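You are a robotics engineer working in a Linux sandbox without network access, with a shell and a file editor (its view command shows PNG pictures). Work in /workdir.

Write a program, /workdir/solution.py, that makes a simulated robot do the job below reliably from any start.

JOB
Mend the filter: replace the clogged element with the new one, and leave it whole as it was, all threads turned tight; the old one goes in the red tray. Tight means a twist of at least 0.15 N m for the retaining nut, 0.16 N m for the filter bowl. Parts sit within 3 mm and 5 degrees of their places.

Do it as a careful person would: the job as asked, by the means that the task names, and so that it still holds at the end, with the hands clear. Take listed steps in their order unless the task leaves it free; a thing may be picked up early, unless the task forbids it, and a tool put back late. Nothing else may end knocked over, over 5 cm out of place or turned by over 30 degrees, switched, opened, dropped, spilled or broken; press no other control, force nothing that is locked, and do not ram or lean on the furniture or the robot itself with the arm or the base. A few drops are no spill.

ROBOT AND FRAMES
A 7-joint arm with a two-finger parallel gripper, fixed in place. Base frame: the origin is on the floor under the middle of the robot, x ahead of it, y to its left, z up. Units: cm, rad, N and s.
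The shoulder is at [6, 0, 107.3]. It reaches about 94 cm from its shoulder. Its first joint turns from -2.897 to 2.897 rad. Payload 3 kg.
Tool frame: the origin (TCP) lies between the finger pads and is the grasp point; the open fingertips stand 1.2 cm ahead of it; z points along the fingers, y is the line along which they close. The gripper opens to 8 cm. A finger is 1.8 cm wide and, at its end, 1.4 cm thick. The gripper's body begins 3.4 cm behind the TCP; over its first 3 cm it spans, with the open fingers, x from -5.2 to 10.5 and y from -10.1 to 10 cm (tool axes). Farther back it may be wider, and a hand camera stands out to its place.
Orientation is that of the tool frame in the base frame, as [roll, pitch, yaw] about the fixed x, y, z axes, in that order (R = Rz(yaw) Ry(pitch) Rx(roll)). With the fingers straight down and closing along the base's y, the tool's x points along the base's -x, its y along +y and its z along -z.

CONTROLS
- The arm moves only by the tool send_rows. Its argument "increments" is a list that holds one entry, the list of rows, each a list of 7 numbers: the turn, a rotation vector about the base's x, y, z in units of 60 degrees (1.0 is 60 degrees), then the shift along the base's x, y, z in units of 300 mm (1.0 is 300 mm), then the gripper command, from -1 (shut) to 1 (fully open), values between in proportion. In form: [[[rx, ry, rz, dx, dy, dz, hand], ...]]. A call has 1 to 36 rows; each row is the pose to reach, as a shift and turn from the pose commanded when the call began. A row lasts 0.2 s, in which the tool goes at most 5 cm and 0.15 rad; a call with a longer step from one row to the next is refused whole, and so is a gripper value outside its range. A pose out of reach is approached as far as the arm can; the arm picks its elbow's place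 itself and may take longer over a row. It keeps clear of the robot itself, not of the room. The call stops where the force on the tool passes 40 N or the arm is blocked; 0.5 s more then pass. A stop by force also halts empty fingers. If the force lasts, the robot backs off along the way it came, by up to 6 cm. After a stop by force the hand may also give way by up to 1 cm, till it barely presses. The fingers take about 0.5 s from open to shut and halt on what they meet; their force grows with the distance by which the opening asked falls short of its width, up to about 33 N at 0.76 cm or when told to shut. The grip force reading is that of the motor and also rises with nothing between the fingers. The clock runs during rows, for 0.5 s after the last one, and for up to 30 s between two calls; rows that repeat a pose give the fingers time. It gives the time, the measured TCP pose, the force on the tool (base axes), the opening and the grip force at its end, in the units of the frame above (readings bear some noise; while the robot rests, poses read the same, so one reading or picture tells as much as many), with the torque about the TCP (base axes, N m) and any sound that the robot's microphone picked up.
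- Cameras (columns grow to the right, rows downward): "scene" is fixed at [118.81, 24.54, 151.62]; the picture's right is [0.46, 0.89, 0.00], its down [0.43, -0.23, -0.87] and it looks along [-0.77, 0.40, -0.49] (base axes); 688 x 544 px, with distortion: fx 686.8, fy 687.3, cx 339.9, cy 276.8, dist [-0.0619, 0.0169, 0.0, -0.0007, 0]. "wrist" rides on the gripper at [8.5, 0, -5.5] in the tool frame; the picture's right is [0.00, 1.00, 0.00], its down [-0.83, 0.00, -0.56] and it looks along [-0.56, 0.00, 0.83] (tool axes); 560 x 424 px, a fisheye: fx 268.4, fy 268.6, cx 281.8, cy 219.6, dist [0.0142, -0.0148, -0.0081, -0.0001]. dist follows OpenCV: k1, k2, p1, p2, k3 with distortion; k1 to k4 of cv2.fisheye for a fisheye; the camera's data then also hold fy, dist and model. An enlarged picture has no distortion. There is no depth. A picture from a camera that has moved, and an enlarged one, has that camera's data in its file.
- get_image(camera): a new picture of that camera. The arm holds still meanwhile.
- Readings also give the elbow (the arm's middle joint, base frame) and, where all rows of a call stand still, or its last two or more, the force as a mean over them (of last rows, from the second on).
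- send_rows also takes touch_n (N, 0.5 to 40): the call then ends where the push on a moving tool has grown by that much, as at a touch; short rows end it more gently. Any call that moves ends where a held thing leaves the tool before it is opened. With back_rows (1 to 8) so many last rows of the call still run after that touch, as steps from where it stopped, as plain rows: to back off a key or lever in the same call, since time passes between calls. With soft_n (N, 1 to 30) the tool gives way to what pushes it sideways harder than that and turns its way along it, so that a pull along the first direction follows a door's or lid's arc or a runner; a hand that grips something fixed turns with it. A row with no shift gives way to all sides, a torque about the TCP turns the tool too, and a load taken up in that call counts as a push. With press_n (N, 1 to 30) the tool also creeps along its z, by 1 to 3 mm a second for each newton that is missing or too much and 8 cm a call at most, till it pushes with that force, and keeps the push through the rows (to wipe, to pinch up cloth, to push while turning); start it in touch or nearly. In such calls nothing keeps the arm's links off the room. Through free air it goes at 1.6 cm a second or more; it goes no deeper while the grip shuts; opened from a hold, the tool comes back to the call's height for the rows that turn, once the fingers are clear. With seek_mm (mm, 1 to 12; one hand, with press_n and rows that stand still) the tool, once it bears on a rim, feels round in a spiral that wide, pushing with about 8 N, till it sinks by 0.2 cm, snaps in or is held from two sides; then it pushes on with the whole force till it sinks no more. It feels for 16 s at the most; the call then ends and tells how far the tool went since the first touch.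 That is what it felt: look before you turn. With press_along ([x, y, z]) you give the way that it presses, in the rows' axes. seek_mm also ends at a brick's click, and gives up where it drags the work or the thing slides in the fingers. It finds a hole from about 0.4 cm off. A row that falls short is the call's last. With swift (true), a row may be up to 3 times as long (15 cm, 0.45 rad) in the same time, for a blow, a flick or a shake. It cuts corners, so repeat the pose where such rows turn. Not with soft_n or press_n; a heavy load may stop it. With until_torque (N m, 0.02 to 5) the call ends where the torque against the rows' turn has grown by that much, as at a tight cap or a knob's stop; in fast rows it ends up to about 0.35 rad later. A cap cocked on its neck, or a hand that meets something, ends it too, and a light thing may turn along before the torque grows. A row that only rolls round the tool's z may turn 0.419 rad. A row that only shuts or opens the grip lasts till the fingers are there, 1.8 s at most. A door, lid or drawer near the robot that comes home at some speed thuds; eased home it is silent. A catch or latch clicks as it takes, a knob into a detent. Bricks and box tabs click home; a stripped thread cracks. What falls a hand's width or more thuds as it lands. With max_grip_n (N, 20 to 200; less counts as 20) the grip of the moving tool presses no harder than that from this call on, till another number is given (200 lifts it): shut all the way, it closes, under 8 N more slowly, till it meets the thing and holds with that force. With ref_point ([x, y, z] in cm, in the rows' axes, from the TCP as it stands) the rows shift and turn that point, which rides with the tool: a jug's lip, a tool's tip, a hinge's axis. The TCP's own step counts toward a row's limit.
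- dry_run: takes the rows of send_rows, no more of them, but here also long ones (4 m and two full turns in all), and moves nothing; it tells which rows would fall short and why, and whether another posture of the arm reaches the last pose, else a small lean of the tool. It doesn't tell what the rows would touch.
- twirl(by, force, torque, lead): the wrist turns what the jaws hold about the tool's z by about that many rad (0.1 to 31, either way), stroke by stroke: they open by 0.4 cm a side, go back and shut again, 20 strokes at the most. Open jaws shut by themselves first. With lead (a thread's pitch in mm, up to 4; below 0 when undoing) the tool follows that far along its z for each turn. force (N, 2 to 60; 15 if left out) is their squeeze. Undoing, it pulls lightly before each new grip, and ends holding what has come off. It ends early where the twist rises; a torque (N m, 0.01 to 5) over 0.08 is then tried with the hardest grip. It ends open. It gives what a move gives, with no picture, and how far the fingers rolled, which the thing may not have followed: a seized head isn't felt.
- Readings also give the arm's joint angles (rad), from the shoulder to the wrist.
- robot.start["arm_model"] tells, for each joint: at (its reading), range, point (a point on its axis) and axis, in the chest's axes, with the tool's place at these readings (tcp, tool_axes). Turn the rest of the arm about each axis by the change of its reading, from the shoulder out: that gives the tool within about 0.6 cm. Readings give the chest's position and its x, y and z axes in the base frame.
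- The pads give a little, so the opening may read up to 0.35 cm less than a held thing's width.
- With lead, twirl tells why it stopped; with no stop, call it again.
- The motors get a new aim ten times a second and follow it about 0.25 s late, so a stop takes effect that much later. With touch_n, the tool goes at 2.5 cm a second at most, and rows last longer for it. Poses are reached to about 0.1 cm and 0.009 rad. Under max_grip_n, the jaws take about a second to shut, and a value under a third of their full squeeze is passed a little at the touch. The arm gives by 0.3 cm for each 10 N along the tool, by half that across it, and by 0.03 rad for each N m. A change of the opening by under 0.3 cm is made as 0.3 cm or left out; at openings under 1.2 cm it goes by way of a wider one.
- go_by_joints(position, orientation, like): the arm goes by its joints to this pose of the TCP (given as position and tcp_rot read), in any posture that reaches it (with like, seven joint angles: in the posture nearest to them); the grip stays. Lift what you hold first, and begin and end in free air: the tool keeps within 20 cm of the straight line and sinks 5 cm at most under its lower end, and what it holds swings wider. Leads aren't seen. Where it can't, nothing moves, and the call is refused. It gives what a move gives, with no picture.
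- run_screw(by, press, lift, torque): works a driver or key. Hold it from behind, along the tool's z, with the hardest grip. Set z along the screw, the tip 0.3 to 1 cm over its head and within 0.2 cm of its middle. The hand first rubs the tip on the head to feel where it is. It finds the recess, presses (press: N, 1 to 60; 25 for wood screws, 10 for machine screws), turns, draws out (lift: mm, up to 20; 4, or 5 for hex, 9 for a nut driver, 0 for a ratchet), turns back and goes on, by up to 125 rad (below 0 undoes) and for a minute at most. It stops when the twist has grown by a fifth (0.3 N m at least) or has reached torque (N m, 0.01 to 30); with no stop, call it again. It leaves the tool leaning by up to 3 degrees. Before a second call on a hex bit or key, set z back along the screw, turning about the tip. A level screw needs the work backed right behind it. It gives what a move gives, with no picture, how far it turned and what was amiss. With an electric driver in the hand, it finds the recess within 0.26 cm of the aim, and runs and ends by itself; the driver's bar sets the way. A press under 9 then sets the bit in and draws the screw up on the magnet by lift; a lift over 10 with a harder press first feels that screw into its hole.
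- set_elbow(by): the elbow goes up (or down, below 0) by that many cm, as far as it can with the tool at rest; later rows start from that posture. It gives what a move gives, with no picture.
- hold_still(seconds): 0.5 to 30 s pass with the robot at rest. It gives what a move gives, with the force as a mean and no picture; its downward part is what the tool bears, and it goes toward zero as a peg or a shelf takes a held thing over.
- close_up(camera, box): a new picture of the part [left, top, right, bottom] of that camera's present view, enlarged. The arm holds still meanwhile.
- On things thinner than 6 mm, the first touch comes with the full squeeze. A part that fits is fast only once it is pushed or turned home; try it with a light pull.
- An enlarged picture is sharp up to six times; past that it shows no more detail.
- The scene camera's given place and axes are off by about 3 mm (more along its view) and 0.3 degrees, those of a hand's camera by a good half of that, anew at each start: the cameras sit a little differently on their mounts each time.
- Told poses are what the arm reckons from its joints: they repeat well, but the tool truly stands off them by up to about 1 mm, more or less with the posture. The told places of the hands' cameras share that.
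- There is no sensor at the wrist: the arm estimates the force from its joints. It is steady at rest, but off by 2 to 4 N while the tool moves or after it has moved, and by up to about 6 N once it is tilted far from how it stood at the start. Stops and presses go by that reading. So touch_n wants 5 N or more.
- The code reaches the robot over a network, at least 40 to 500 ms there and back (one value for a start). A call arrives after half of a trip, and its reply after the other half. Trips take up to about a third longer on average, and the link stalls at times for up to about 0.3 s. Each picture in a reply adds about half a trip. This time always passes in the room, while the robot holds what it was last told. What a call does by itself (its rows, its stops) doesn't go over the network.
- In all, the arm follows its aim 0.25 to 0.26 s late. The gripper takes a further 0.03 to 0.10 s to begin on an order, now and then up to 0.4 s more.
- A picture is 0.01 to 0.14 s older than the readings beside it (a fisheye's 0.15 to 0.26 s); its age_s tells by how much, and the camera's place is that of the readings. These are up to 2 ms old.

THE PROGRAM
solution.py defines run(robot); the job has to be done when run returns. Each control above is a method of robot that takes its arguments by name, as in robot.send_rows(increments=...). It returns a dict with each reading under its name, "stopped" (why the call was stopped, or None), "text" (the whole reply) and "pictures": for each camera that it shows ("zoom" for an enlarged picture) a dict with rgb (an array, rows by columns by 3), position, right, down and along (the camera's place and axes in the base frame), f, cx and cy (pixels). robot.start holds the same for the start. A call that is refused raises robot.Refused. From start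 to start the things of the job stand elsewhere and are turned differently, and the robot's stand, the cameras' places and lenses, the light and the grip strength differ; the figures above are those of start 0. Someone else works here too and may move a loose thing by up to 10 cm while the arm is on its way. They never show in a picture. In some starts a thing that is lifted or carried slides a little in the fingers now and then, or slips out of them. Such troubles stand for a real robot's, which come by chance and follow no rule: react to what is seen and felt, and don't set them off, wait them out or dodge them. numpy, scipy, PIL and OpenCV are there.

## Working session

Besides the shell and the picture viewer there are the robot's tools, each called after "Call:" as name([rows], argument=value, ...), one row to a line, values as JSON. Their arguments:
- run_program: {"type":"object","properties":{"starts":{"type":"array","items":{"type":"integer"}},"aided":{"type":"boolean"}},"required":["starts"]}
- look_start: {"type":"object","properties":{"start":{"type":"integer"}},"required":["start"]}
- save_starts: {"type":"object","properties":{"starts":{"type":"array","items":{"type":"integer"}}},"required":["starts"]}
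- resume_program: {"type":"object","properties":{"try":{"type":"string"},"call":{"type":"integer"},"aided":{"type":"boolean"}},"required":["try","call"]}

Start 0 reads:
time_s: 0.0
position: [28.67, 44.69, 114.35]
tcp_rot: [3.142, 0.0, 3.142]
force: [0.0, 0.0, 0.0]
ft_torque: [0.0, 0.0, 0.0]
opening: 8.0
finger_force: 0.0
joint angles: [1.091, -0.185, 0.01, 2.091, 0.002, 1.236, 1.101]
elbow: [6.98, 2.09, 139.91]
chest position: [-0.02, -0.02, 107.32]
chest axes: [[1.0, -0.0004, 0.0], [0.0004, 1.0, 0.0], [0.0, 0.0, 1.0]]
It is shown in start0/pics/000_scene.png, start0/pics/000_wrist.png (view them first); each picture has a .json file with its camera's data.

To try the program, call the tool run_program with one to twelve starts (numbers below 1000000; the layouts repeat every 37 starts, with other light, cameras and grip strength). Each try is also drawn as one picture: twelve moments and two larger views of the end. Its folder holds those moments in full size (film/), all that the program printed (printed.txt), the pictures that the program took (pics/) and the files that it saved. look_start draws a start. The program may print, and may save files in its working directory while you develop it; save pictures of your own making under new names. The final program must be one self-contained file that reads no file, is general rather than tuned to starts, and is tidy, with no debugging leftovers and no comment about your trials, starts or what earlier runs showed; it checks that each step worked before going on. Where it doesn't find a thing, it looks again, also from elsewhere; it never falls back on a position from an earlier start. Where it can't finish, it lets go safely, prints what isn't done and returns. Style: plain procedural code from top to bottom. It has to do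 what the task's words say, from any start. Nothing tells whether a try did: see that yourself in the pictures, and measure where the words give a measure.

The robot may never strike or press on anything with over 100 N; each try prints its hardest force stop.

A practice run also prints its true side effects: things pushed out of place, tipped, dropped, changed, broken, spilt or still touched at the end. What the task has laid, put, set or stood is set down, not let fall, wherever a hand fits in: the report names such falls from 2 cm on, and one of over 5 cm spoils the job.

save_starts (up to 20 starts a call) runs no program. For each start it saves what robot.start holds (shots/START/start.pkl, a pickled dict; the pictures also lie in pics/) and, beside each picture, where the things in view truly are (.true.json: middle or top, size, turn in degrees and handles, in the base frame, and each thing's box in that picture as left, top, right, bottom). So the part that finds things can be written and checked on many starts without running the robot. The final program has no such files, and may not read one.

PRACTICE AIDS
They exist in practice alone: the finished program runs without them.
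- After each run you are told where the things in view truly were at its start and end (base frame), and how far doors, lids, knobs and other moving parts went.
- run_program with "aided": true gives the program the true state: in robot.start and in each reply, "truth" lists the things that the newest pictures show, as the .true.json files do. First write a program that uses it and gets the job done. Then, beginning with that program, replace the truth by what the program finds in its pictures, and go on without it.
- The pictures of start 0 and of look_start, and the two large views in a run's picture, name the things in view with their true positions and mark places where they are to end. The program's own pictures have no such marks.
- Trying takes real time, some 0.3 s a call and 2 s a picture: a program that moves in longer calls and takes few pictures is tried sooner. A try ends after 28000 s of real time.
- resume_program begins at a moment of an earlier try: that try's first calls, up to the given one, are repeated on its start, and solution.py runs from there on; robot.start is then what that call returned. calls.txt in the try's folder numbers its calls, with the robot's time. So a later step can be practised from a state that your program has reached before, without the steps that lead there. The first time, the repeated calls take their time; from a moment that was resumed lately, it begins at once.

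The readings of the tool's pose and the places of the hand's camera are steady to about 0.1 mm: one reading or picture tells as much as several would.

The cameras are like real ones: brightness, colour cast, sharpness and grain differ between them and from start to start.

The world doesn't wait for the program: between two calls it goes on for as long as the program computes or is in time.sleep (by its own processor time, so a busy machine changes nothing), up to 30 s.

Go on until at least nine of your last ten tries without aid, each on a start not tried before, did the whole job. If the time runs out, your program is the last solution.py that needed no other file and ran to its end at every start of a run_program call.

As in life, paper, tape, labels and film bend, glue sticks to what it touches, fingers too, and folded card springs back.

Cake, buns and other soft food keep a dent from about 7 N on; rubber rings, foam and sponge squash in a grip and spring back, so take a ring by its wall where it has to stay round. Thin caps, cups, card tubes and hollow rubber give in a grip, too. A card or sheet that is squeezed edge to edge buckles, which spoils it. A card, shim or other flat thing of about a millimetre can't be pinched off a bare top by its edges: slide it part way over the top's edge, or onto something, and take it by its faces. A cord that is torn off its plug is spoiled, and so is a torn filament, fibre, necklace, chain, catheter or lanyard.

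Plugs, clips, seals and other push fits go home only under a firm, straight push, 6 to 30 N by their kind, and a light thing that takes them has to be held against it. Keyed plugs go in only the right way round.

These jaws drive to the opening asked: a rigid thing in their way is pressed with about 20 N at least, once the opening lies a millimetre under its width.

```bash
cd /workdir; ls -laR . | head -50; cat start0/pics/*.json
```

```text
.:
total 16
drwxr-xr-x  4 agent agent 4096 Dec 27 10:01 .
drwxr-xr-x 22 root  root  4096 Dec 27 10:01 ..
drwxr-xr-x  2 agent agent 4096 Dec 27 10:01 pics
drwxr-xr-x  3 agent agent 4096 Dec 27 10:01 start0

./pics:
total 8
drwxr-xr-x 2 agent agent 4096 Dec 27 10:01 .
drwxr-xr-x 4 agent agent 4096 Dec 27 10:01 ..

./start0:
total 12
drwxr-xr-x 3 agent agent 4096 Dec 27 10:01 .
drwxr-xr-x 4 agent agent 4096 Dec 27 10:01 ..
drwxr-xr-x 2 agent agent 4096 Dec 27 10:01 pics

./start0/pics:
total 908
drwxr-xr-x 2 agent agent   4096 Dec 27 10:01 .
drwxr-xr-x 3 agent agent   4096 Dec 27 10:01 ..
-rw-r--r-- 1 agent agent    271 Jan  1  1970 000_scene.json
-rw-r--r-- 1 agent agent 571545 Jan  1  1970 000_scene.png
-rw-r--r-- 1 agent agent    271 Jan  1  1970 000_wrist.json
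-rw-r--r-- 1 agent agent 339527 Jan  1  1970 000_wrist.png
{"position": [118.81, 24.54, 151.62], "right": [0.4618, 0.887, 0.0], "down": [0.4335, -0.2257, -0.8724], "along": [-0.7739, 0.4029, -0.4887], "f": 686.8, "cx": 339.9, "cy": 276.8, "fy": 687.3, "dist": [-0.0619, 0.0169, 0.0, -0.0007, 0], "model": "radial", "age_s": 0.092}{"position": [20.13, 44.73, 119.86], "right": [0.0026, 1.0, 0.0003], "down": [0.8271, -0.0024, 0.5621], "along": [0.562, -0.0012, -0.8271], "f": 268.4, "cx": 281.8, "cy": 219.6, "fy": 268.6, "dist": [0.0142, -0.0148, -0.0081, -0.0001], "model": "fisheye", "age_s": 0.247}
```

View /workdir/start0/pics/000_scene.png

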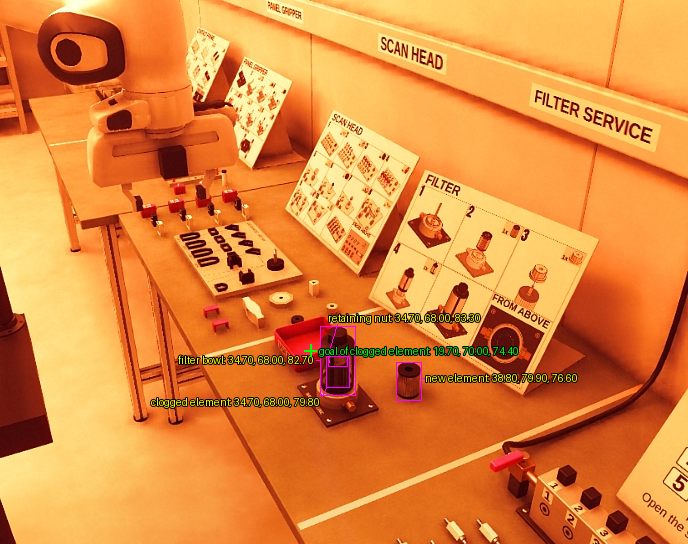

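View /workdir/start0/pics/000_wrist.png

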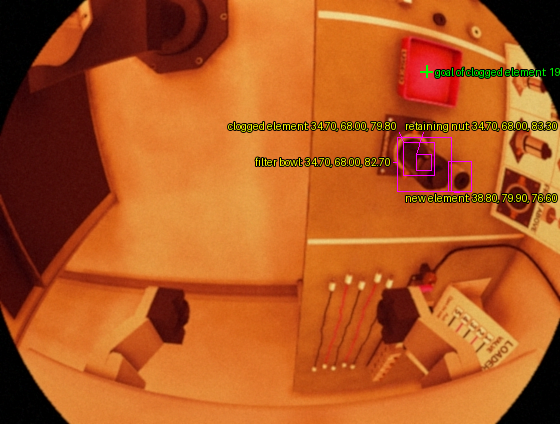

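Call:
save_starts(starts=[0,1,2,3,4,5,6,7,8,9,10,11,12,13,14,15,16,17,18,19])

```text
shots/0: start.pkl, pics/000_scene.true.json, pics/000_wrist.true.json
shots/1: start.pkl, pics/000_scene.true.json, pics/000_wrist.true.json
shots/2: start.pkl, pics/000_scene.true.json, pics/000_wrist.true.json
shots/3: start.pkl, pics/000_scene.true.json, pics/000_wrist.true.json
shots/4: start.pkl, pics/000_scene.true.json, pics/000_wrist.true.json
shots/5: start.pkl, pics/000_scene.true.json, pics/000_wrist.true.json
shots/6: start.pkl, pics/000_scene.true.json, pics/000_wrist.true.json
shots/7: start.pkl, pics/000_scene.true.json, pics/000_wrist.true.json
shots/8: start.pkl, pics/000_scene.true.json, pics/000_wrist.true.json
shots/9: start.pkl, pics/000_scene.true.json, pics/000_wrist.true.json
shots/10: start.pkl, pics/000_scene.true.json, pics/000_wrist.true.json
shots/11: start.pkl, pics/000_scene.true.json, pics/000_wrist.true.json
shots/12: start.pkl, pics/000_scene.true.json, pics/000_wrist.true.json
shots/13: start.pkl, pics/000_scene.true.json, pics/000_wrist.true.json
shots/14: start.pkl, pics/000_scene.true.json, pics/000_wrist.true.json
shots/15: start.pkl, pics/000_scene.true.json, pics/000_wrist.true.json
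shots/16: start.pkl, pics/000_scene.true.json, pics/000_wrist.true.json
shots/17: start.pkl, pics/000_scene.true.json, pics/000_wrist.true.json
shots/18: start.pkl, pics/000_scene.true.json, pics/000_wrist.true.json
shots/19: start.pkl, pics/000_scene.true.json, pics/000_wrist.true.json
```

```bash
cd /workdir; ls -R shots | head -40; nproc; free -g; python3 -c "import cv2,scipy,numpy;print(cv2.__version__,scipy.__version__,numpy.__version__)"; python3 --version; pip list 2>/dev/null | head -50
```

```text
shots:
0
1
10
11
12
13
14
15
16
17
18
19
2
3
4
5
6
7
8
9

shots/0:
pics
start.pkl

shots/0/pics:
000_scene.json
000_scene.png
000_scene.true.json
000_wrist.json
000_wrist.png
000_wrist.true.json

shots/1:
pics
start.pkl

shots/1/pics:
000_scene.json
2
               total        used        free      shared  buff/cache   available
Mem:               3           0           3           0           0           3
Swap:              0           0           0
4.12.0 1.16.1 2.3.5
Python 3.13.15
```

```bash
cd /workdir; cat shots/0/pics/000_scene.true.json; echo; cat shots/0/pics/000_wrist.true.json; echo; python3 -c "
import pickle
d=pickle.load(open('shots/0/start.pkl','rb'))
for k,v in d.items():
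    if k=='pictures':
        for c,p in v.items(): print(c,{a:(b if a!='rgb' else b.shape) for a,b in p.items()})
    else: print(k,':',v)
"; python3 -c "import torch" ; python3 -c "import sklearn"; python3 -c "import matplotlib"; python3 -c "import numba"
```

```text
{"time_s": 0.0, "things": [{"name": "new element", "centre": [38.8, 79.9, 76.6], "size": [4.0, 3.9, 5.2], "yaw": 54.0, "tilt": 0, "foot_top_z": [74.0, 79.2], "box": [396, 362, 421, 400]}, {"name": "retaining nut", "centre": [34.7, 68.0, 83.3], "size": [3.2, 3.0, 1.8], "yaw": 0.0, "tilt": 0, "foot_top_z": [82.4, 84.2], "box": [328, 354, 347, 366]}, {"name": "filter bowl", "centre": [34.7, 68.0, 82.7], "size": [5.8, 5.8, 11.0], "yaw": 0.0, "tilt": 0, "foot_top_z": [77.2, 88.2], "box": [320, 326, 355, 395]}, {"name": "clogged element", "centre": [34.7, 68.0, 79.8], "size": [4.0, 3.9, 5.2], "yaw": 0.0, "tilt": 0, "foot_top_z": [77.2, 82.4], "box": [326, 356, 349, 387]}, {"name": "red tray", "top": [19.7, 70.0, 74.4], "size": [10.4, 10.4], "yaw": 180.0}]}
{"time_s": 0.0, "things": [{"name": "new element", "centre": [38.8, 79.9, 76.6], "size": [4.0, 3.9, 5.2], "yaw": 54.0, "tilt": 0, "foot_top_z": [74.0, 79.2], "box": [448, 161, 471, 191]}, {"name": "retaining nut", "centre": [34.7, 68.0, 83.3], "size": [3.2, 3.0, 1.8], "yaw": 0.0, "tilt": 0, "foot_top_z": [82.4, 84.2], "box": [416, 154, 431, 170]}, {"name": "filter bowl", "centre": [34.7, 68.0, 82.7], "size": [5.8, 5.8, 11.0], "yaw": 0.0, "tilt": 0, "foot_top_z": [77.2, 88.2], "box": [397, 137, 451, 191]}, {"name": "clogged element", "centre": [34.7, 68.0, 79.8], "size": [4.0, 3.9, 5.2], "yaw": 0.0, "tilt": 0, "foot_top_z": [77.2, 82.4], "box": [403, 142, 434, 175]}, {"name": "red tray", "top": [19.7, 70.0, 74.4], "size": [10.4, 10.4], "yaw": 180.0}]}
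stopped : None
text : time_s: 0.0
position: [28.67, 44.69, 114.35]
tcp_rot: [3.142, 0.0, 3.142]
force: [0.0, 0.0, 0.0]
ft_torque: [0.0, 0.0, 0.0]
opening: 8.0
finger_force: 0.0
joint angles: [1.091, -0.185, 0.01, 2.091, 0.002, 1.236, 1.101]
elbow: [6.98, 2.09, 139.91]
chest position: [-0.02, -0.02, 107.32]
chest axes: [[1.0, -0.0004, 0.0], [0.0004, 1.0, 0.0], [0.0, 0.0, 1.0]]
time_s : 0.0
position : [28.67, 44.69, 114.35]
tcp_rot : [3.142, 0.0, 3.142]
force : [0.0, 0.0, 0.0]
ft_torque : [0.0, 0.0, 0.0]
opening : 8.0
finger_force : 0.0
joint angles : [1.091, -0.185, 0.01, 2.091, 0.002, 1.236, 1.101]
elbow : [6.98, 2.09, 139.91]
chest position : [-0.02, -0.02, 107.32]
chest axes : [[1.0, -0.0004, 0.0], [0.0004, 1.0, 0.0], [0.0, 0.0, 1.0]]
scene {'position': array([118.81,  24.54, 151.62]), 'right': array([0.4618, 0.887 , 0.    ]), 'down': array([ 0.4335, -0.2257, -0.8724]), 'along': array([-0.7739,  0.4029, -0.4887]), 'f': 686.8, 'cx': 339.9, 'cy': 276.8, 'fy': 687.3, 'dist': array([-0.0619,  0.0169,  0.    , -0.0007,  0.    ]), 'model': 'radial', 'age_s': 0.092, 'rgb': (544, 688, 3)}
wrist {'position': array([ 20.13,  44.73, 119.86]), 'right': array([2.6e-03, 1.0e+00, 3.0e-04]), 'down': array([ 0.8271, -0.0024,  0.5621]), 'along': array([ 0.562 , -0.0012, -0.8271]), 'f': 268.4, 'cx': 281.8, 'cy': 219.6, 'fy': 268.6, 'dist': array([ 0.0142, -0.0148, -0.0081, -0.0001]), 'model': 'fisheye', 'age_s': 0.247, 'rgb': (424, 560, 3)}
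arm_model : {'at': [1.09118, -0.18466, 0.01047, 2.09003, 0.0014, 1.23622, 1.10148], 'range': [[-2.86234, 2.86234], [-1.72788, 1.72788], [-2.86234, 2.86234], [0.10472, 3.03687], [-2.86234, 2.86234], [-0.57596, 3.12414], [-3.64774, 2.07694]], 'point': [[6.0, 0.0, 0.0], [6.0, 0.0, 0.0], [3.32, -5.15, 31.06], [6.99, 2.08, 32.58], [24.62, 36.85, 27.76], [24.62, 36.85, 27.76], [28.61, 44.69, 17.06]], 'axis': [[0.0, 0.0, 1.0], [-0.8872, 0.4614, 0.0], [-0.0848, -0.163, 0.983], [-0.8919, 0.4522, -0.0019], [0.4277, 0.8422, -0.3283], [-0.8917, 0.4526, -0.0006], [0.0005, -0.0002, -1.0]], 'slides': [False, False, False, False, False, False, False], 'tcp': [28.62, 44.69, 7.06], 'tool_axes': [[-1.0, 0.0004, -0.0005], [0.0004, 1.0, -0.0002], [0.0005, -0.0002, -1.0]]}Traceback (most recent call last):
  File "<string>", line 1, in <module>
    import torch
ModuleNotFoundError: No module named 'torch'
Traceback (most recent call last):
  File "<string>", line 1, in <module>
    import sklearn
ModuleNotFoundError: No module named 'sklearn'
Traceback (most recent call last):
  File "<string>", line 1, in <module>
    import matplotlib
ModuleNotFoundError: No module named 'matplotlib'
Traceback (most recent call last):
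  File "<string>", line 1, in <module>
    import numba
ModuleNotFoundError: No module named 'numba'
```

```bash
cd /workdir; mkdir -p v; python3 -c "
import cv2,numpy as np
for cam in ['scene','wrist']:
  for b in range(2):
    ims=[cv2.imread(f'shots/{i}/pics/000_{cam}.png') for i in range(b*9,b*9+9)]
    for i,im in enumerate(ims): cv2.putText(im,str(b*9+i),(10,30),0,1,(0,255,0),2)
    m=np.vstack([np.hstack(ims[r*3:r*3+3]) for r in range(3)])
    cv2.imwrite(f'v/m_{cam}{b}.png',m)
"
```

```text
(no output)
```

View /workdir/v/m_scene0.png

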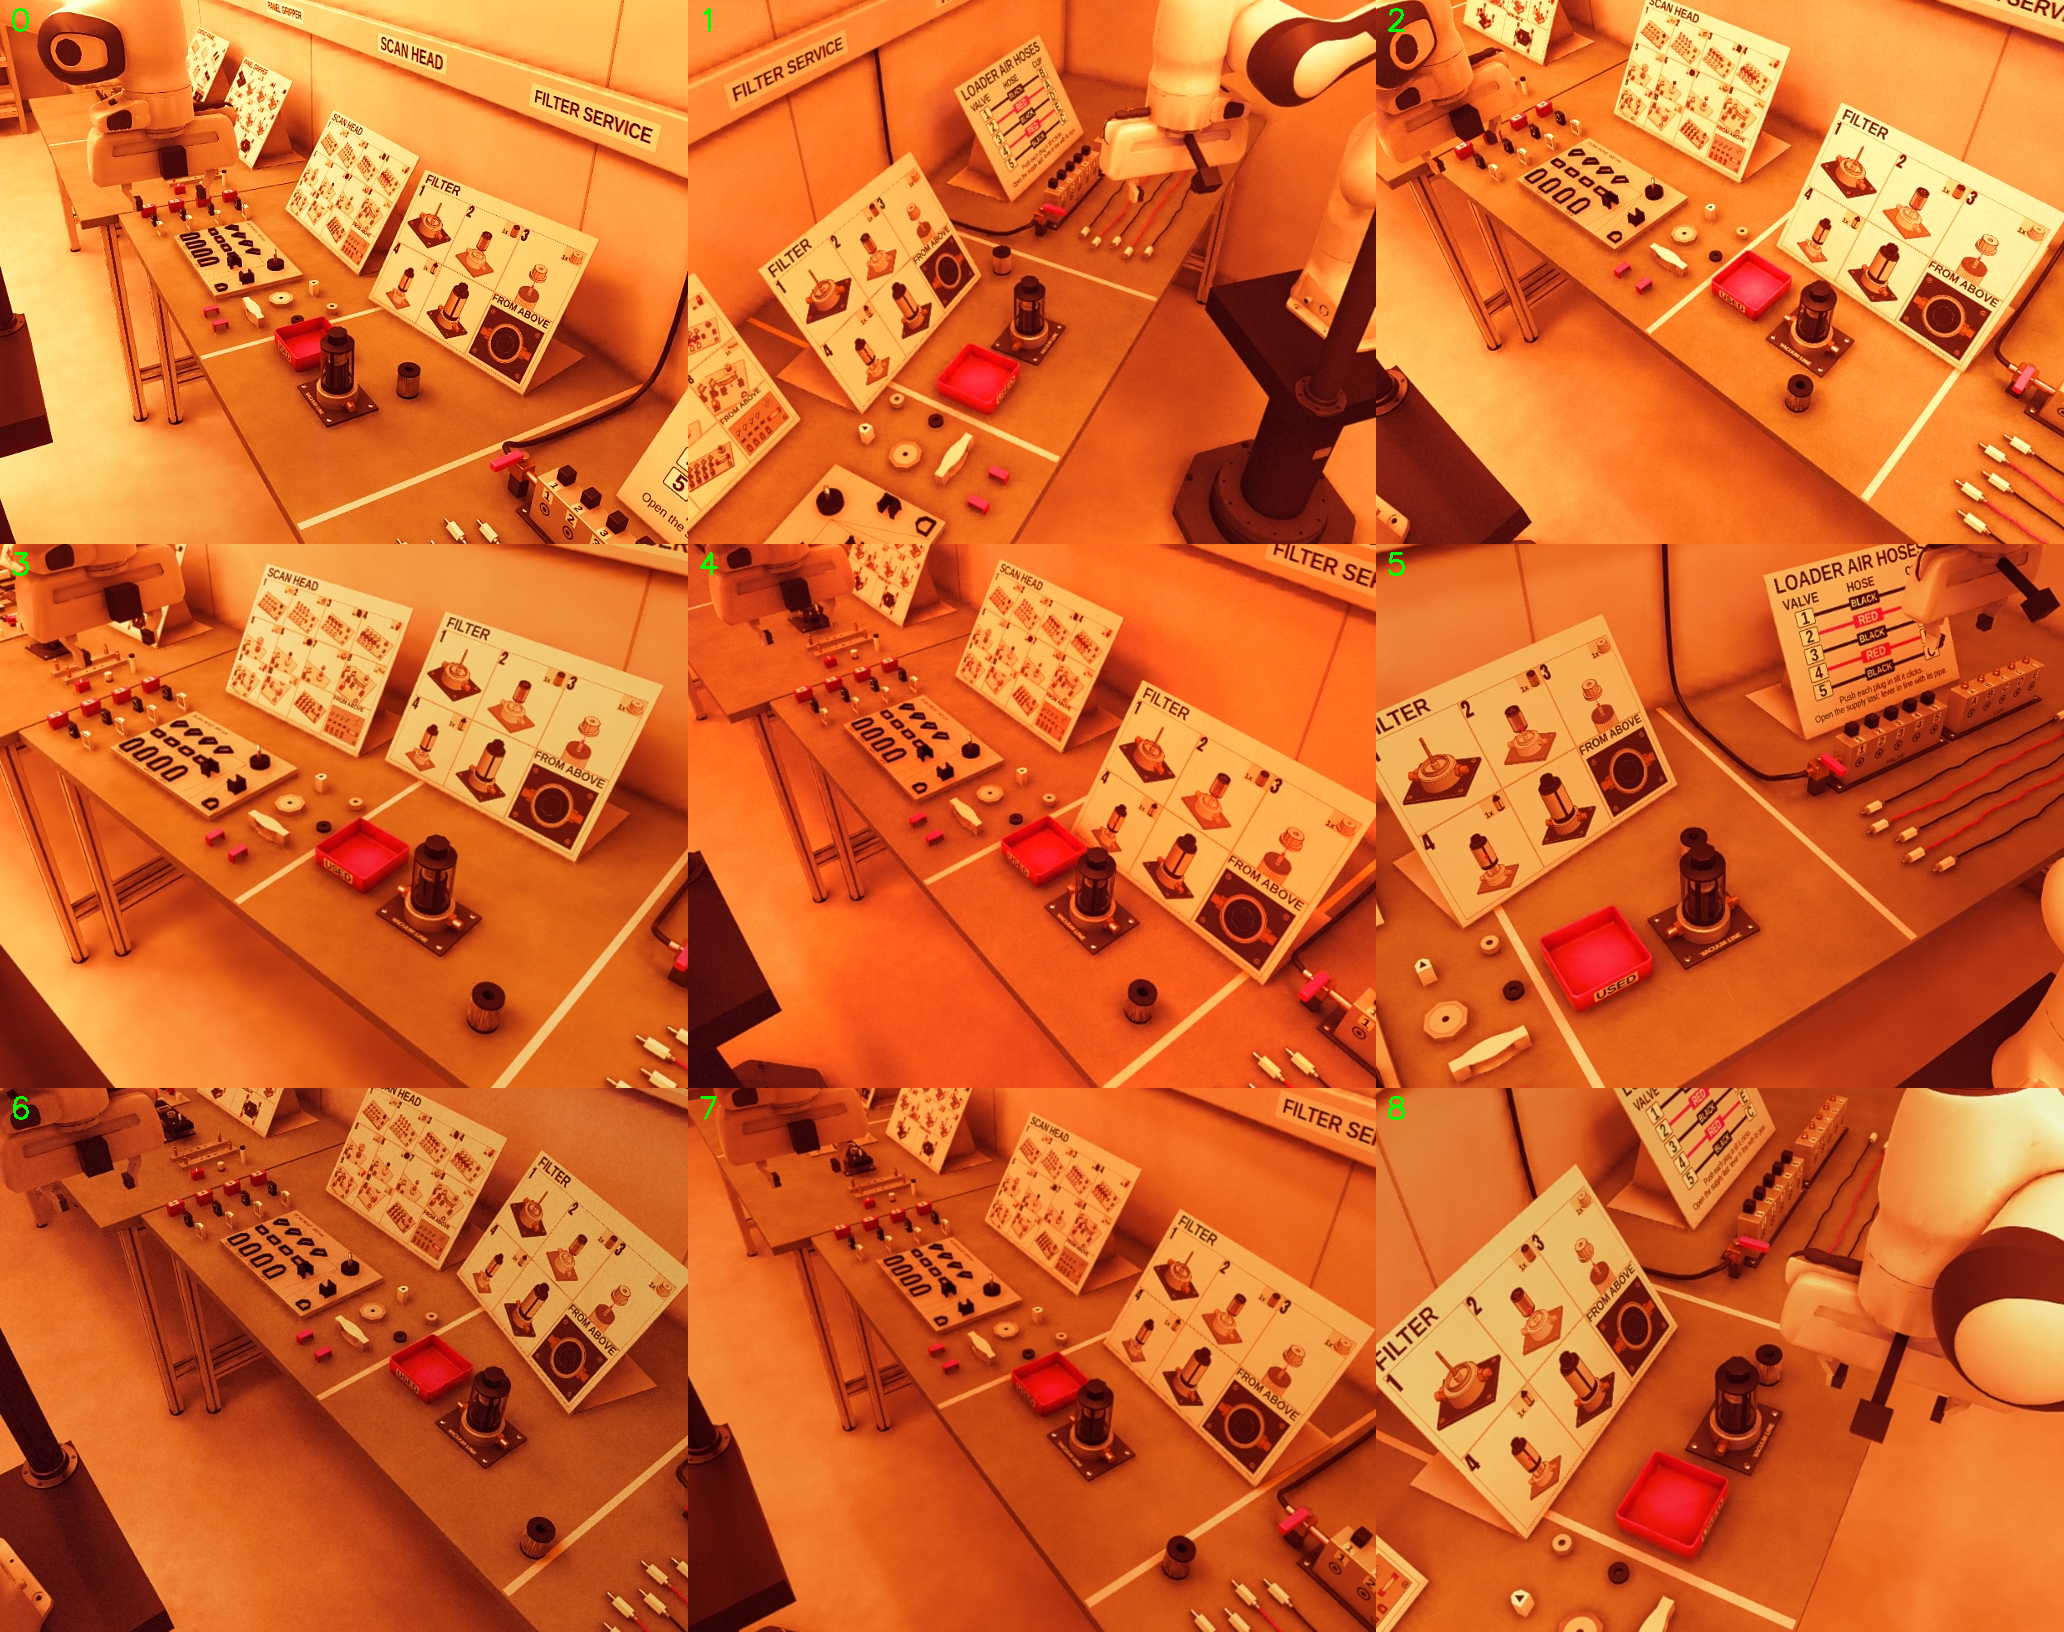

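View /workdir/v/m_wrist0.png

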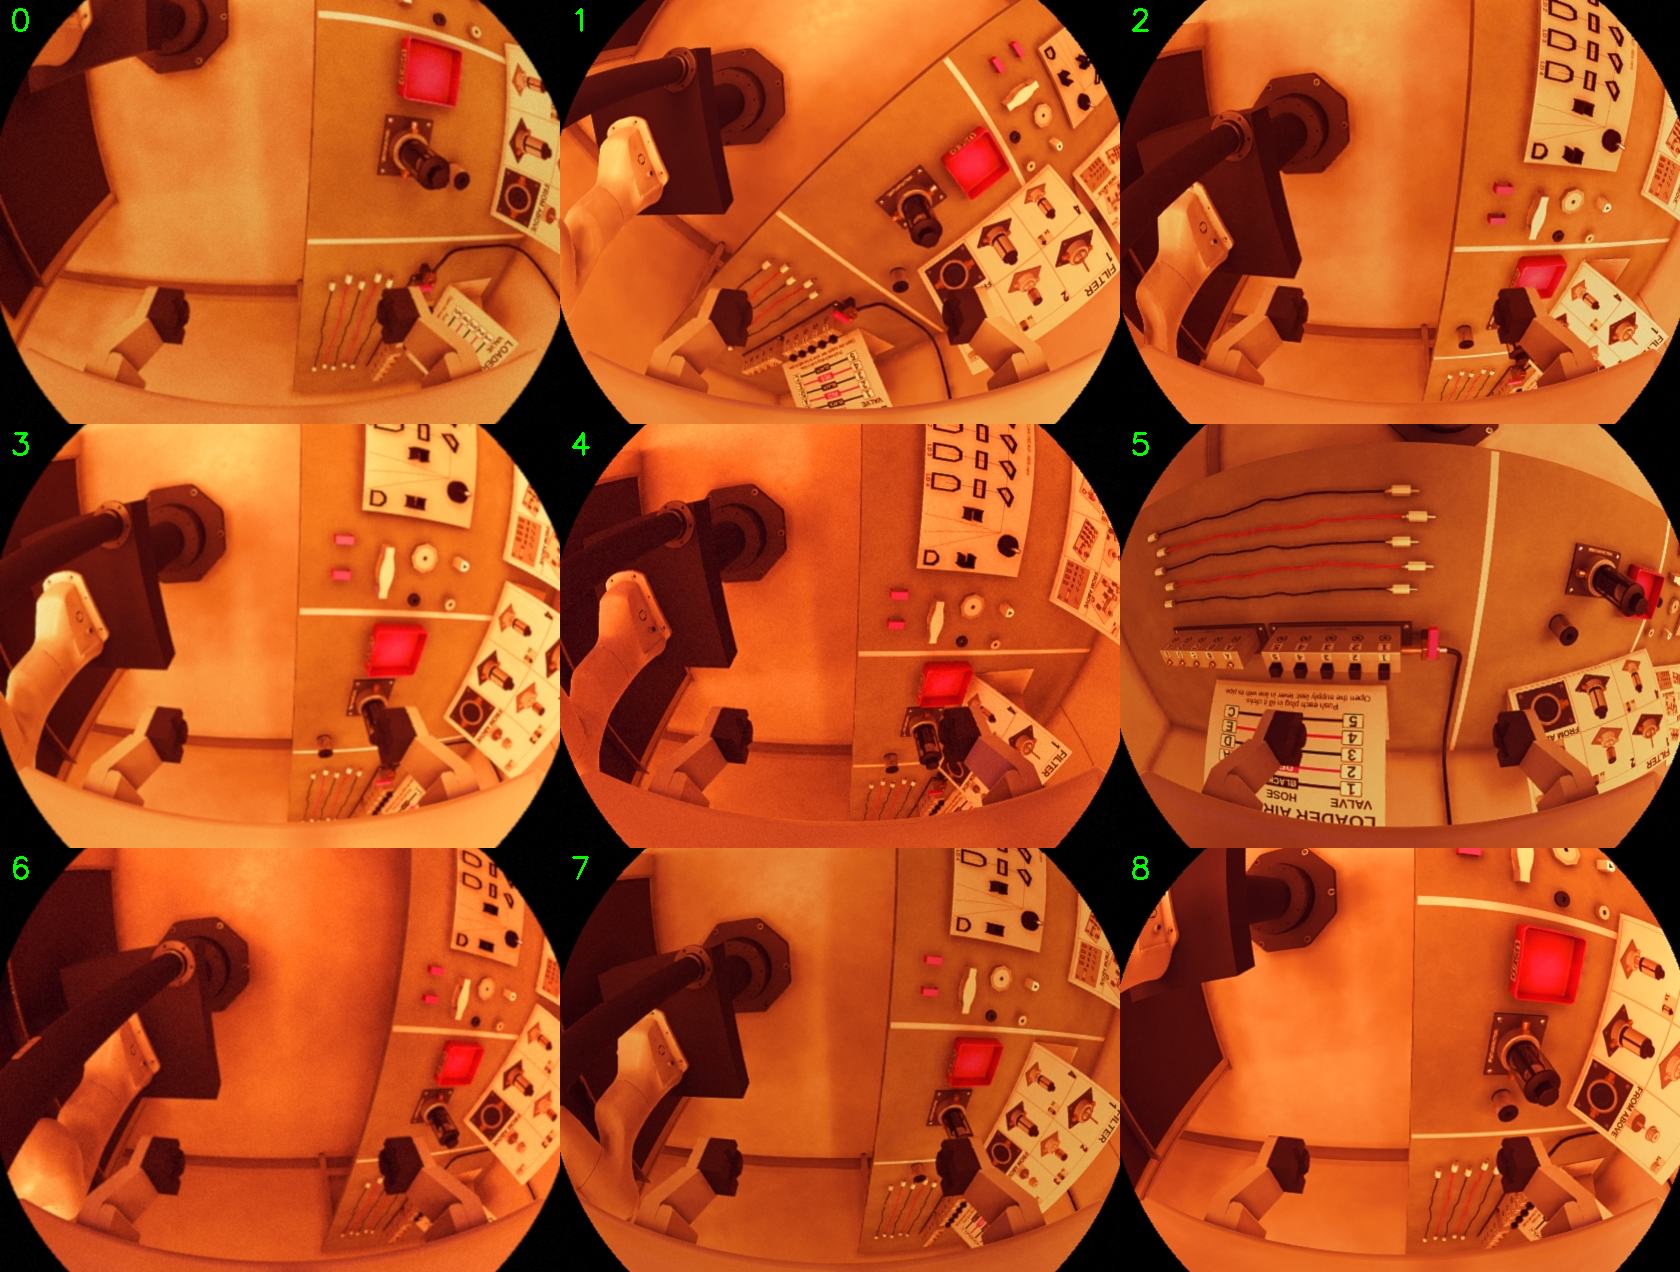

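```bash
cd /workdir; python3 -c "
import pickle,json,numpy as np
for i in range(20):
    d=pickle.load(open(f'shots/{i}/start.pkl','rb'))
    t={x['name']:x for x in json.load(open(f'shots/{i}/pics/000_scene.true.json'))['things']}
    t.update({x['name']:x for x in json.load(open(f'shots/{i}/pics/000_wrist.true.json'))['things']})
    print(i,d['position'],d['tcp_rot'][2],'cam',d['pictures']['scene']['position'],'bowl',t['filter bowl']['centre'],t['filter bowl']['size'],t['filter bowl']['yaw'],'new',t['new element']['centre'],t['new element']['size'],'tray',t['red tray']['top'],t['red tray']['size'],t['red tray']['yaw'],'nut',t['retaining nut']['centre'][2],t['retaining nut']['size'],t['retaining nut']['yaw'])
"
```

```text
0 [28.67, 44.69, 114.35] 3.142 cam [118.81  24.54 151.62] bowl [34.7, 68.0, 82.7] [5.8, 5.8, 11.0] 0.0 new [38.8, 79.9, 76.6] [4.0, 3.9, 5.2] tray [19.7, 70.0, 74.4] [10.4, 10.4] 180.0 nut 83.3 [3.2, 3.0, 1.8] 0.0
1 [-6.05, 48.09, 116.19] 3.141 cam [-78.4   89.84 166.24] bowl [12.5, 62.4, 82.7] [5.8, 5.8, 11.0] -45.0 new [34.2, 62.1, 76.6] [4.0, 3.9, 5.2] tray [3.3, 74.5, 74.4] [10.4, 10.4] 135.0 nut 83.3 [3.2, 3.0, 1.8] -45.0
2 [-17.16, 45.37, 106.91] -3.14 cam [ 58.11  16.87 158.68] bowl [29.7, 73.0, 82.7] [5.8, 5.8, 11.0] 0.0 new [35.3, 61.8, 76.6] [4.0, 3.9, 5.2] tray [14.7, 75.0, 74.4] [10.4, 10.4] -180.0 nut 83.3 [3.2, 3.0, 1.8] 0.0
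3 [-11.73, 47.08, 111.43] 3.14 cam [ 61.53  11.06 142.83] bowl [24.7, 68.0, 82.7] [5.8, 5.8, 11.0] 0.0 new [40.7, 58.5, 76.6] [4.0, 3.9, 5.2] tray [9.7, 70.0, 74.4] [10.4, 10.4] 180.0 nut 83.3 [3.2, 3.0, 1.8] 0.0
4 [-11.82, 47.06, 112.24] 3.14 cam [ 78.63  22.05 152.04] bowl [34.7, 68.0, 82.7] [5.8, 5.8, 11.0] 0.0 new [51.7, 61.7, 76.6] [4.0, 3.9, 5.2] tray [19.7, 70.0, 74.4] [10.4, 10.4] 180.0 nut 83.3 [3.2, 3.0, 1.8] 0.0
5 [44.99, -15.98, 109.32] -3.14 cam [ -3.61  52.75 147.06] bowl [48.0, 20.3, 82.7] [5.8, 5.8, 11.0] -90.0 new [59.2, 14.7, 76.6] [4.0, 3.9, 5.2] tray [50.0, 35.3, 74.4] [10.4, 10.4] 90.0 nut 83.3 [3.2, 3.0, 1.8] -90.0
6 [-17.27, 36.95, 116.65] 3.14 cam [ 60.17  18.65 158.9 ] bowl [19.7, 78.0, 82.7] [5.8, 5.8, 11.0] 0.0 new [39.8, 68.8, 76.6] [4.0, 3.9, 5.2] tray [4.7, 80.0, 74.4] [10.4, 10.4] 180.0 nut 83.3 [3.2, 3.0, 1.8] 0.0
7 [-16.82, 45.54, 116.4] 3.141 cam [ 71.31  27.59 152.42] bowl [19.7, 73.0, 82.7] [5.8, 5.8, 11.0] 0.0 new [44.7, 69.3, 76.6] [4.0, 3.9, 5.2] tray [4.7, 75.0, 74.4] [10.4, 10.4] -180.0 nut 83.3 [3.2, 3.0, 1.8] 0.0
8 [16.77, 48.33, 107.06] -3.142 cam [-23.65  45.96 152.49] bowl [29.7, 68.0, 82.7] [5.8, 5.8, 11.0] 0.0 new [41.3, 67.8, 76.6] [4.0, 3.9, 5.2] tray [14.7, 70.0, 74.4] [10.4, 10.4] 180.0 nut 83.3 [3.2, 3.0, 1.8] 0.0
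9 [42.82, 30.3, 112.63] 3.14 cam [-45.73  71.24 144.22] bowl [34.7, 68.0, 82.7] [5.8, 5.8, 11.0] 0.0 new [34.3, 57.1, 76.6] [4.0, 3.9, 5.2] tray [19.7, 70.0, 74.4] [10.4, 10.4] 180.0 nut 83.3 [3.2, 3.0, 1.8] 0.0
10 [3.24, 43.68, 113.57] 3.14 cam [ 80.55  33.93 141.65] bowl [29.7, 68.0, 82.7] [5.8, 5.8, 11.0] 0.0 new [35.7, 58.5, 76.6] [4.0, 3.9, 5.2] tray [14.7, 70.0, 74.4] [10.4, 10.4] 180.0 nut 83.3 [3.2, 3.0, 1.8] 0.0
11 [-6.19, 47.07, 112.19] -3.141 cam [7.6430e+01 5.0000e-02 1.7069e+02] bowl [29.7, 68.0, 82.7] [5.8, 5.8, 11.0] 0.0 new [40.8, 73.7, 76.6] [4.0, 3.9, 5.2] tray [14.7, 70.0, 74.4] [10.4, 10.4] -180.0 nut 83.3 [3.2, 3.0, 1.8] 0.0
12 [22.87, 37.13, 108.01] -3.14 cam [101.81  25.81 171.28] bowl [24.7, 73.0, 82.7] [5.8, 5.8, 11.0] 0.0 new [25.0, 62.8, 76.6] [4.0, 3.9, 5.2] tray [9.7, 75.0, 74.4] [10.4, 10.4] 180.0 nut 83.3 [3.2, 3.0, 1.8] 0.0
13 [8.03, 47.94, 114.22] -3.142 cam [ 73.17  48.95 147.85] bowl [19.7, 73.0, 82.7] [5.8, 5.8, 11.0] 0.0 new [30.9, 68.8, 76.6] [4.0, 3.9, 5.2] tray [4.7, 75.0, 74.4] [10.4, 10.4] 180.0 nut 83.3 [3.2, 3.0, 1.8] 0.0
14 [27.09, 49.01, 116.28] 3.14 cam [-31.99  32.51 147.79] bowl [29.7, 68.0, 82.7] [5.8, 5.8, 11.0] 0.0 new [36.5, 57.9, 76.6] [4.0, 3.9, 5.2] tray [14.7, 70.0, 74.4] [10.4, 10.4] 180.0 nut 83.3 [3.2, 3.0, 1.8] 0.0
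15 [23.11, 34.72, 107.59] -3.141 cam [-41.38  48.95 137.76] bowl [29.7, 68.0, 82.7] [5.8, 5.8, 11.0] 0.0 new [40.3, 65.4, 76.6] [4.0, 3.9, 5.2] tray [14.7, 70.0, 74.4] [10.4, 10.4] 180.0 nut 83.3 [3.2, 3.0, 1.8] 0.0
16 [37.02, -13.44, 116.53] 3.142 cam [ 44.94 -40.78 163.41] bowl [68.0, 30.3, 82.7] [5.8, 5.8, 11.0] -90.0 new [75.4, 19.4, 76.6] [4.0, 3.9, 5.2] tray [70.0, 45.3, 74.4] [10.4, 10.4] 90.0 nut 83.3 [3.2, 3.0, 1.8] -90.0
17 [8.38, 42.44, 111.57] 3.14 cam [ 88.5   31.66 135.05] bowl [29.7, 68.0, 82.7] [5.8, 5.8, 11.0] 0.0 new [42.2, 63.6, 76.6] [4.0, 3.9, 5.2] tray [14.7, 70.0, 74.4] [10.4, 10.4] 180.0 nut 83.3 [3.2, 3.0, 1.8] 0.0
18 [13.12, 42.21, 110.63] -3.142 cam [-39.57  49.09 145.97] bowl [24.7, 73.0, 82.7] [5.8, 5.8, 11.0] 0.0 new [37.1, 76.3, 76.6] [4.0, 3.9, 5.2] tray [9.7, 75.0, 74.4] [10.4, 10.4] 180.0 nut 83.3 [3.2, 3.0, 1.8] 0.0
19 [4.39, 41.79, 115.22] 3.14 cam [ 74.04   4.52 180.87] bowl [24.7, 73.0, 82.7] [5.8, 5.8, 11.0] 0.0 new [39.3, 72.1, 76.6] [4.0, 3.9, 5.2] tray [9.7, 75.0, 74.4] [10.4, 10.4] 180.0 nut 83.3 [3.2, 3.0, 1.8] 0.0
```

Call:
save_starts(starts=[20,21,22,23,24,25,26,27,28,29,30,31,32,33,34,35,36])

```text
shots/20: start.pkl, pics/000_scene.true.json, pics/000_wrist.true.json
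shots/21: start.pkl, pics/000_scene.true.json, pics/000_wrist.true.json
shots/22: start.pkl, pics/000_scene.true.json, pics/000_wrist.true.json
shots/23: start.pkl, pics/000_scene.true.json, pics/000_wrist.true.json
shots/24: start.pkl, pics/000_scene.true.json, pics/000_wrist.true.json
shots/25: start.pkl, pics/000_scene.true.json, pics/000_wrist.true.json
shots/26: start.pkl, pics/000_scene.true.json, pics/000_wrist.true.json
shots/27: start.pkl, pics/000_scene.true.json, pics/000_wrist.true.json
shots/28: start.pkl, pics/000_scene.true.json, pics/000_wrist.true.json
shots/29: start.pkl, pics/000_scene.true.json, pics/000_wrist.true.json
shots/30: start.pkl, pics/000_scene.true.json, pics/000_wrist.true.json
shots/31: start.pkl, pics/000_scene.true.json, pics/000_wrist.true.json
shots/32: start.pkl, pics/000_scene.true.json, pics/000_wrist.true.json
shots/33: start.pkl, pics/000_scene.true.json, pics/000_wrist.true.json
shots/34: start.pkl, pics/000_scene.true.json, pics/000_wrist.true.json
shots/35: start.pkl, pics/000_scene.true.json, pics/000_wrist.true.json
shots/36: start.pkl, pics/000_scene.true.json, pics/000_wrist.true.json
```

```bash
cd /workdir; cat > solution.py <<'EOF'
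import numpy as np, pickle
def run(robot):
    s = robot.start
    print(s.get('truth'))
    print([m for m in dir(robot) if not m.startswith('_')])
    r = robot.close_up(camera='scene', box=[360,160,610,400]); print(r['text']); print({k:v for k,v in r['pictures']['zoom'].items() if k!='rgb'})
    r = robot.close_up(camera='scene', box=[400,180,520,280])
    r = robot.close_up(camera='scene', box=[480,210,600,320])
    r = robot.close_up(camera='scene', box=[370,250,490,350])
    r = robot.close_up(camera='scene', box=[270,310,430,430])
    r = robot.close_up(camera='wrist', box=[370,100,490,200]); print(r['text']); print({k:v for k,v in r['pictures']['zoom'].items() if k!='rgb'}, r['pictures']['zoom']['rgb'].shape)
EOF
```

```text
(no output)
```

Call:
run_program(starts=[0], aided=true)

```text
start 0: the program ran to its end; ended at 1 s after 6 calls; force stops 0; side effects: none; picture: runs/003_start0/film.png
truly, at the start (base frame, cm): new element middle [38.8, 79.9, 76.6], turned 54.0 degrees; retaining nut middle [34.7, 68.0, 83.3], turned 0.0 degrees; filter bowl middle [34.7, 68.0, 82.7], turned 0.0 degrees; clogged element middle [34.7, 68.0, 79.8], turned 0.0 degrees; red tray top [19.7, 70.0, 74.4], turned 180.0 degrees
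truly, at the end (base frame, cm): new element middle [38.8, 79.9, 76.6], turned 54.0 degrees; retaining nut middle [34.7, 68.0, 83.3], turned 0.0 degrees; filter bowl middle [34.7, 68.0, 82.7], turned 0.0 degrees; clogged element middle [34.7, 68.0, 79.8], turned 0.0 degrees; red tray top [19.7, 70.0, 74.4], turned 180.0 degrees
[{'name': 'new element', 'centre': [38.8, 79.9, 76.6], 'size': [4.0, 3.9, 5.2], 'yaw': 54.0, 'tilt': 0, 'foot_top_z': [74.0, 79.2]}, {'name': 'retaining nut', 'centre': [34.7, 68.0, 83.3], 'size': [3.2, 3.0, 1.8], 'yaw': 0.0, 'tilt': 0, 'foot_top_z': [82.4, 84.2]}, {'name': 'filter bowl', 'centre': [34.7, 68.0, 82.7], 'size': [5.8, 5.8, 11.0], 'yaw': 0.0, 'tilt': 0, 'foot_top_z': [77.2, 88.2]}, {'name': 'clogged element', 'centre': [34.7, 68.0, 79.8], 'size': [4.0, 3.9, 5.2], 'yaw': 0.0, 'tilt': 0, 'foot_top_z': [77.2, 82.4]}, {'name': 'red tray', 'top': [19.7, 70.0, 74.4], 'size': [10.4, 10.4], 'yaw': 180.0}]
['Refused', 'start']
2.23 times; it has an f, cx and cy of its own
{'position': array([118.81,  24.54, 151.62]), 'right': array([0.4618, 0.887 , 0.    ]), 'down': array([ 0.4335, -0.2257, -0.8724]), 'along': array([-0.7739,  0.4029, -0.4887]), 'f': 1532.6, 'cx': 16.4, 'cy': 263.5, 'age_s': 0.106}
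2.80 times; it has an f, cx and cy of its own
{'position': array([ 20.11,  44.73, 119.86]), 'right': array([2.2e-03, 1.0e+00, 2.0e-04]), 'down': array([ 0.8271, -0.002 ,  0.562 ]), 'along': array([ 0.5619, -0.0011, -0.8271]), 'f': 752.5, 'cx': -256.7, 'cy': 542.6, 'age_s': 0.244} (560, 560, 3)
```

```bash
cd /workdir; ls -R runs/003_start0; cat runs/003_start0/calls.txt; python3 -c "
import cv2,numpy as np,glob
fs=sorted(glob.glob('runs/003_start0/pics/*zoom*.png'))
ims=[cv2.imread(f) for f in fs]
print([i.shape for i in ims])
ims=[cv2.copyMakeBorder(i,0,600-i.shape[0],0,600-i.shape[1],0) if max(i.shape)<=600 else cv2.resize(i,(600,600)) for i in ims]
cv2.imwrite('v/a.png',np.vstack([np.hstack(ims[:3]),np.hstack(ims[3:6])]))
import pickle,json
for i in range(20,37):
    d=pickle.load(open(f'shots/{i}/start.pkl','rb'))
    t={x['name']:x for x in json.load(open(f'shots/{i}/pics/000_scene.true.json'))['things']}
    t.update({x['name']:x for x in json.load(open(f'shots/{i}/pics/000_wrist.true.json'))['things']})
    print(i,d['position'],'cam',d['pictures']['scene']['position'].round(),'bowl',t['filter bowl']['centre'],t['filter bowl']['yaw'],'new',t['new element']['centre'],'tray',t['red tray']['top'])
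"
```

```text
runs/003_start0:
calls.txt
film
film.png
pics
printed.txt
solution.py

runs/003_start0/film:
00_0s.png
01_0s.png
02_0s.png
03_0s.png
04_0s.png
05_0s.png
06_1s.png
07_1s.png
08_1s.png
09_1s.png
10_1s.png
11_1s.png

runs/003_start0/pics:
000_scene.json
000_scene.png
000_wrist.json
000_wrist.png
001_zoom.json
001_zoom.png
002_zoom.json
002_zoom.png
003_zoom.json
003_zoom.png
004_zoom.json
004_zoom.png
005_zoom.json
005_zoom.png
006_zoom.json
006_zoom.png
1 0.1 s close_up
2 0.3 s close_up
3 0.4 s close_up
4 0.6 s close_up
5 0.8 s close_up
6 1.0 s close_up
[(541, 688, 3), (541, 688, 3), (541, 688, 3), (541, 688, 3), (541, 688, 3), (560, 560, 3)]
20 [16.74, 39.44, 112.54] cam [105.  27. 155.] bowl [64.7, 43.0, 82.7] 0.0 new [61.9, 54.7, 76.6] tray [49.7, 45.0, 74.4]
21 [38.12, 31.27, 107.67] cam [-86.  26. 160.] bowl [14.7, 68.0, 82.7] 0.0 new [13.2, 79.3, 76.6] tray [-0.3, 70.0, 74.4]
22 [4.14, 48.69, 110.77] cam [ 76.  49. 137.] bowl [14.7, 78.0, 82.7] 0.0 new [9.5, 67.7, 76.6] tray [-0.3, 80.0, 74.4]
23 [36.4, 32.1, 110.01] cam [106.  40. 137.] bowl [29.7, 73.0, 82.7] 0.0 new [56.0, 63.2, 76.6] tray [14.7, 75.0, 74.4]
24 [36.59, 32.66, 106.56] cam [ 31. 113. 174.] bowl [63.0, 25.3, 82.7] -90.0 new [76.3, 14.8, 76.6] tray [65.0, 40.3, 74.4]
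25 [30.99, 46.63, 111.89] cam [-67.  36. 153.] bowl [24.7, 73.0, 82.7] 0.0 new [42.8, 75.5, 76.6] tray [9.7, 75.0, 74.4]
26 [41.61, 25.01, 106.64] cam [-32.  30. 148.] bowl [34.7, 73.0, 82.7] 0.0 new [45.3, 61.4, 76.6] tray [19.7, 75.0, 74.4]
27 [-20.01, 35.83, 111.91] cam [-65.  44. 139.] bowl [24.7, 68.0, 82.7] 0.0 new [16.7, 81.6, 76.6] tray [9.7, 70.0, 74.4]
28 [31.46, 46.3, 109.13] cam [-44.  59. 144.] bowl [19.7, 68.0, 82.7] 0.0 new [17.3, 80.5, 76.6] tray [36.1, 70.0, 74.4]
29 [30.41, 37.8, 110.26] cam [ 96.  40. 180.] bowl [19.7, 78.0, 82.7] 0.0 new [25.2, 66.1, 76.6] tray [4.7, 80.0, 74.4]
30 [32.25, 41.99, 112.29] cam [ 17.  92. 157.] bowl [48.0, 50.3, 82.7] -90.0 new [56.8, 45.8, 76.6] tray [50.0, 65.3, 74.4]
31 [54.28, -0.18, 111.39] cam [ 24.  85. 138.] bowl [63.0, 35.3, 82.7] -90.0 new [74.3, 27.2, 76.6] tray [65.0, 50.3, 74.4]
32 [15.41, 36.32, 108.46] cam [ 91.  31. 144.] bowl [34.7, 63.0, 82.7] 0.0 new [48.7, 66.6, 76.6] tray [19.7, 65.0, 74.4]
33 [36.66, 31.77, 110.87] cam [ 76.  42. 150.] bowl [14.7, 68.0, 82.7] 0.0 new [31.9, 54.8, 76.6] tray [-0.3, 70.0, 74.4]
34 [22.94, 38.99, 110.81] cam [-92.  59. 154.] bowl [14.7, 68.0, 82.7] 0.0 new [37.8, 68.8, 76.6] tray [-0.3, 70.0, 74.4]
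35 [-2.97, 43.19, 115.11] cam [115.  12. 157.] bowl [29.7, 73.0, 82.7] 0.0 new [50.9, 64.8, 76.6] tray [14.7, 75.0, 74.4]
36 [-13.83, 37.24, 116.73] cam [104.  34. 175.] bowl [19.7, 68.0, 82.7] 0.0 new [33.4, 61.0, 76.6] tray [4.7, 70.0, 74.4]
```

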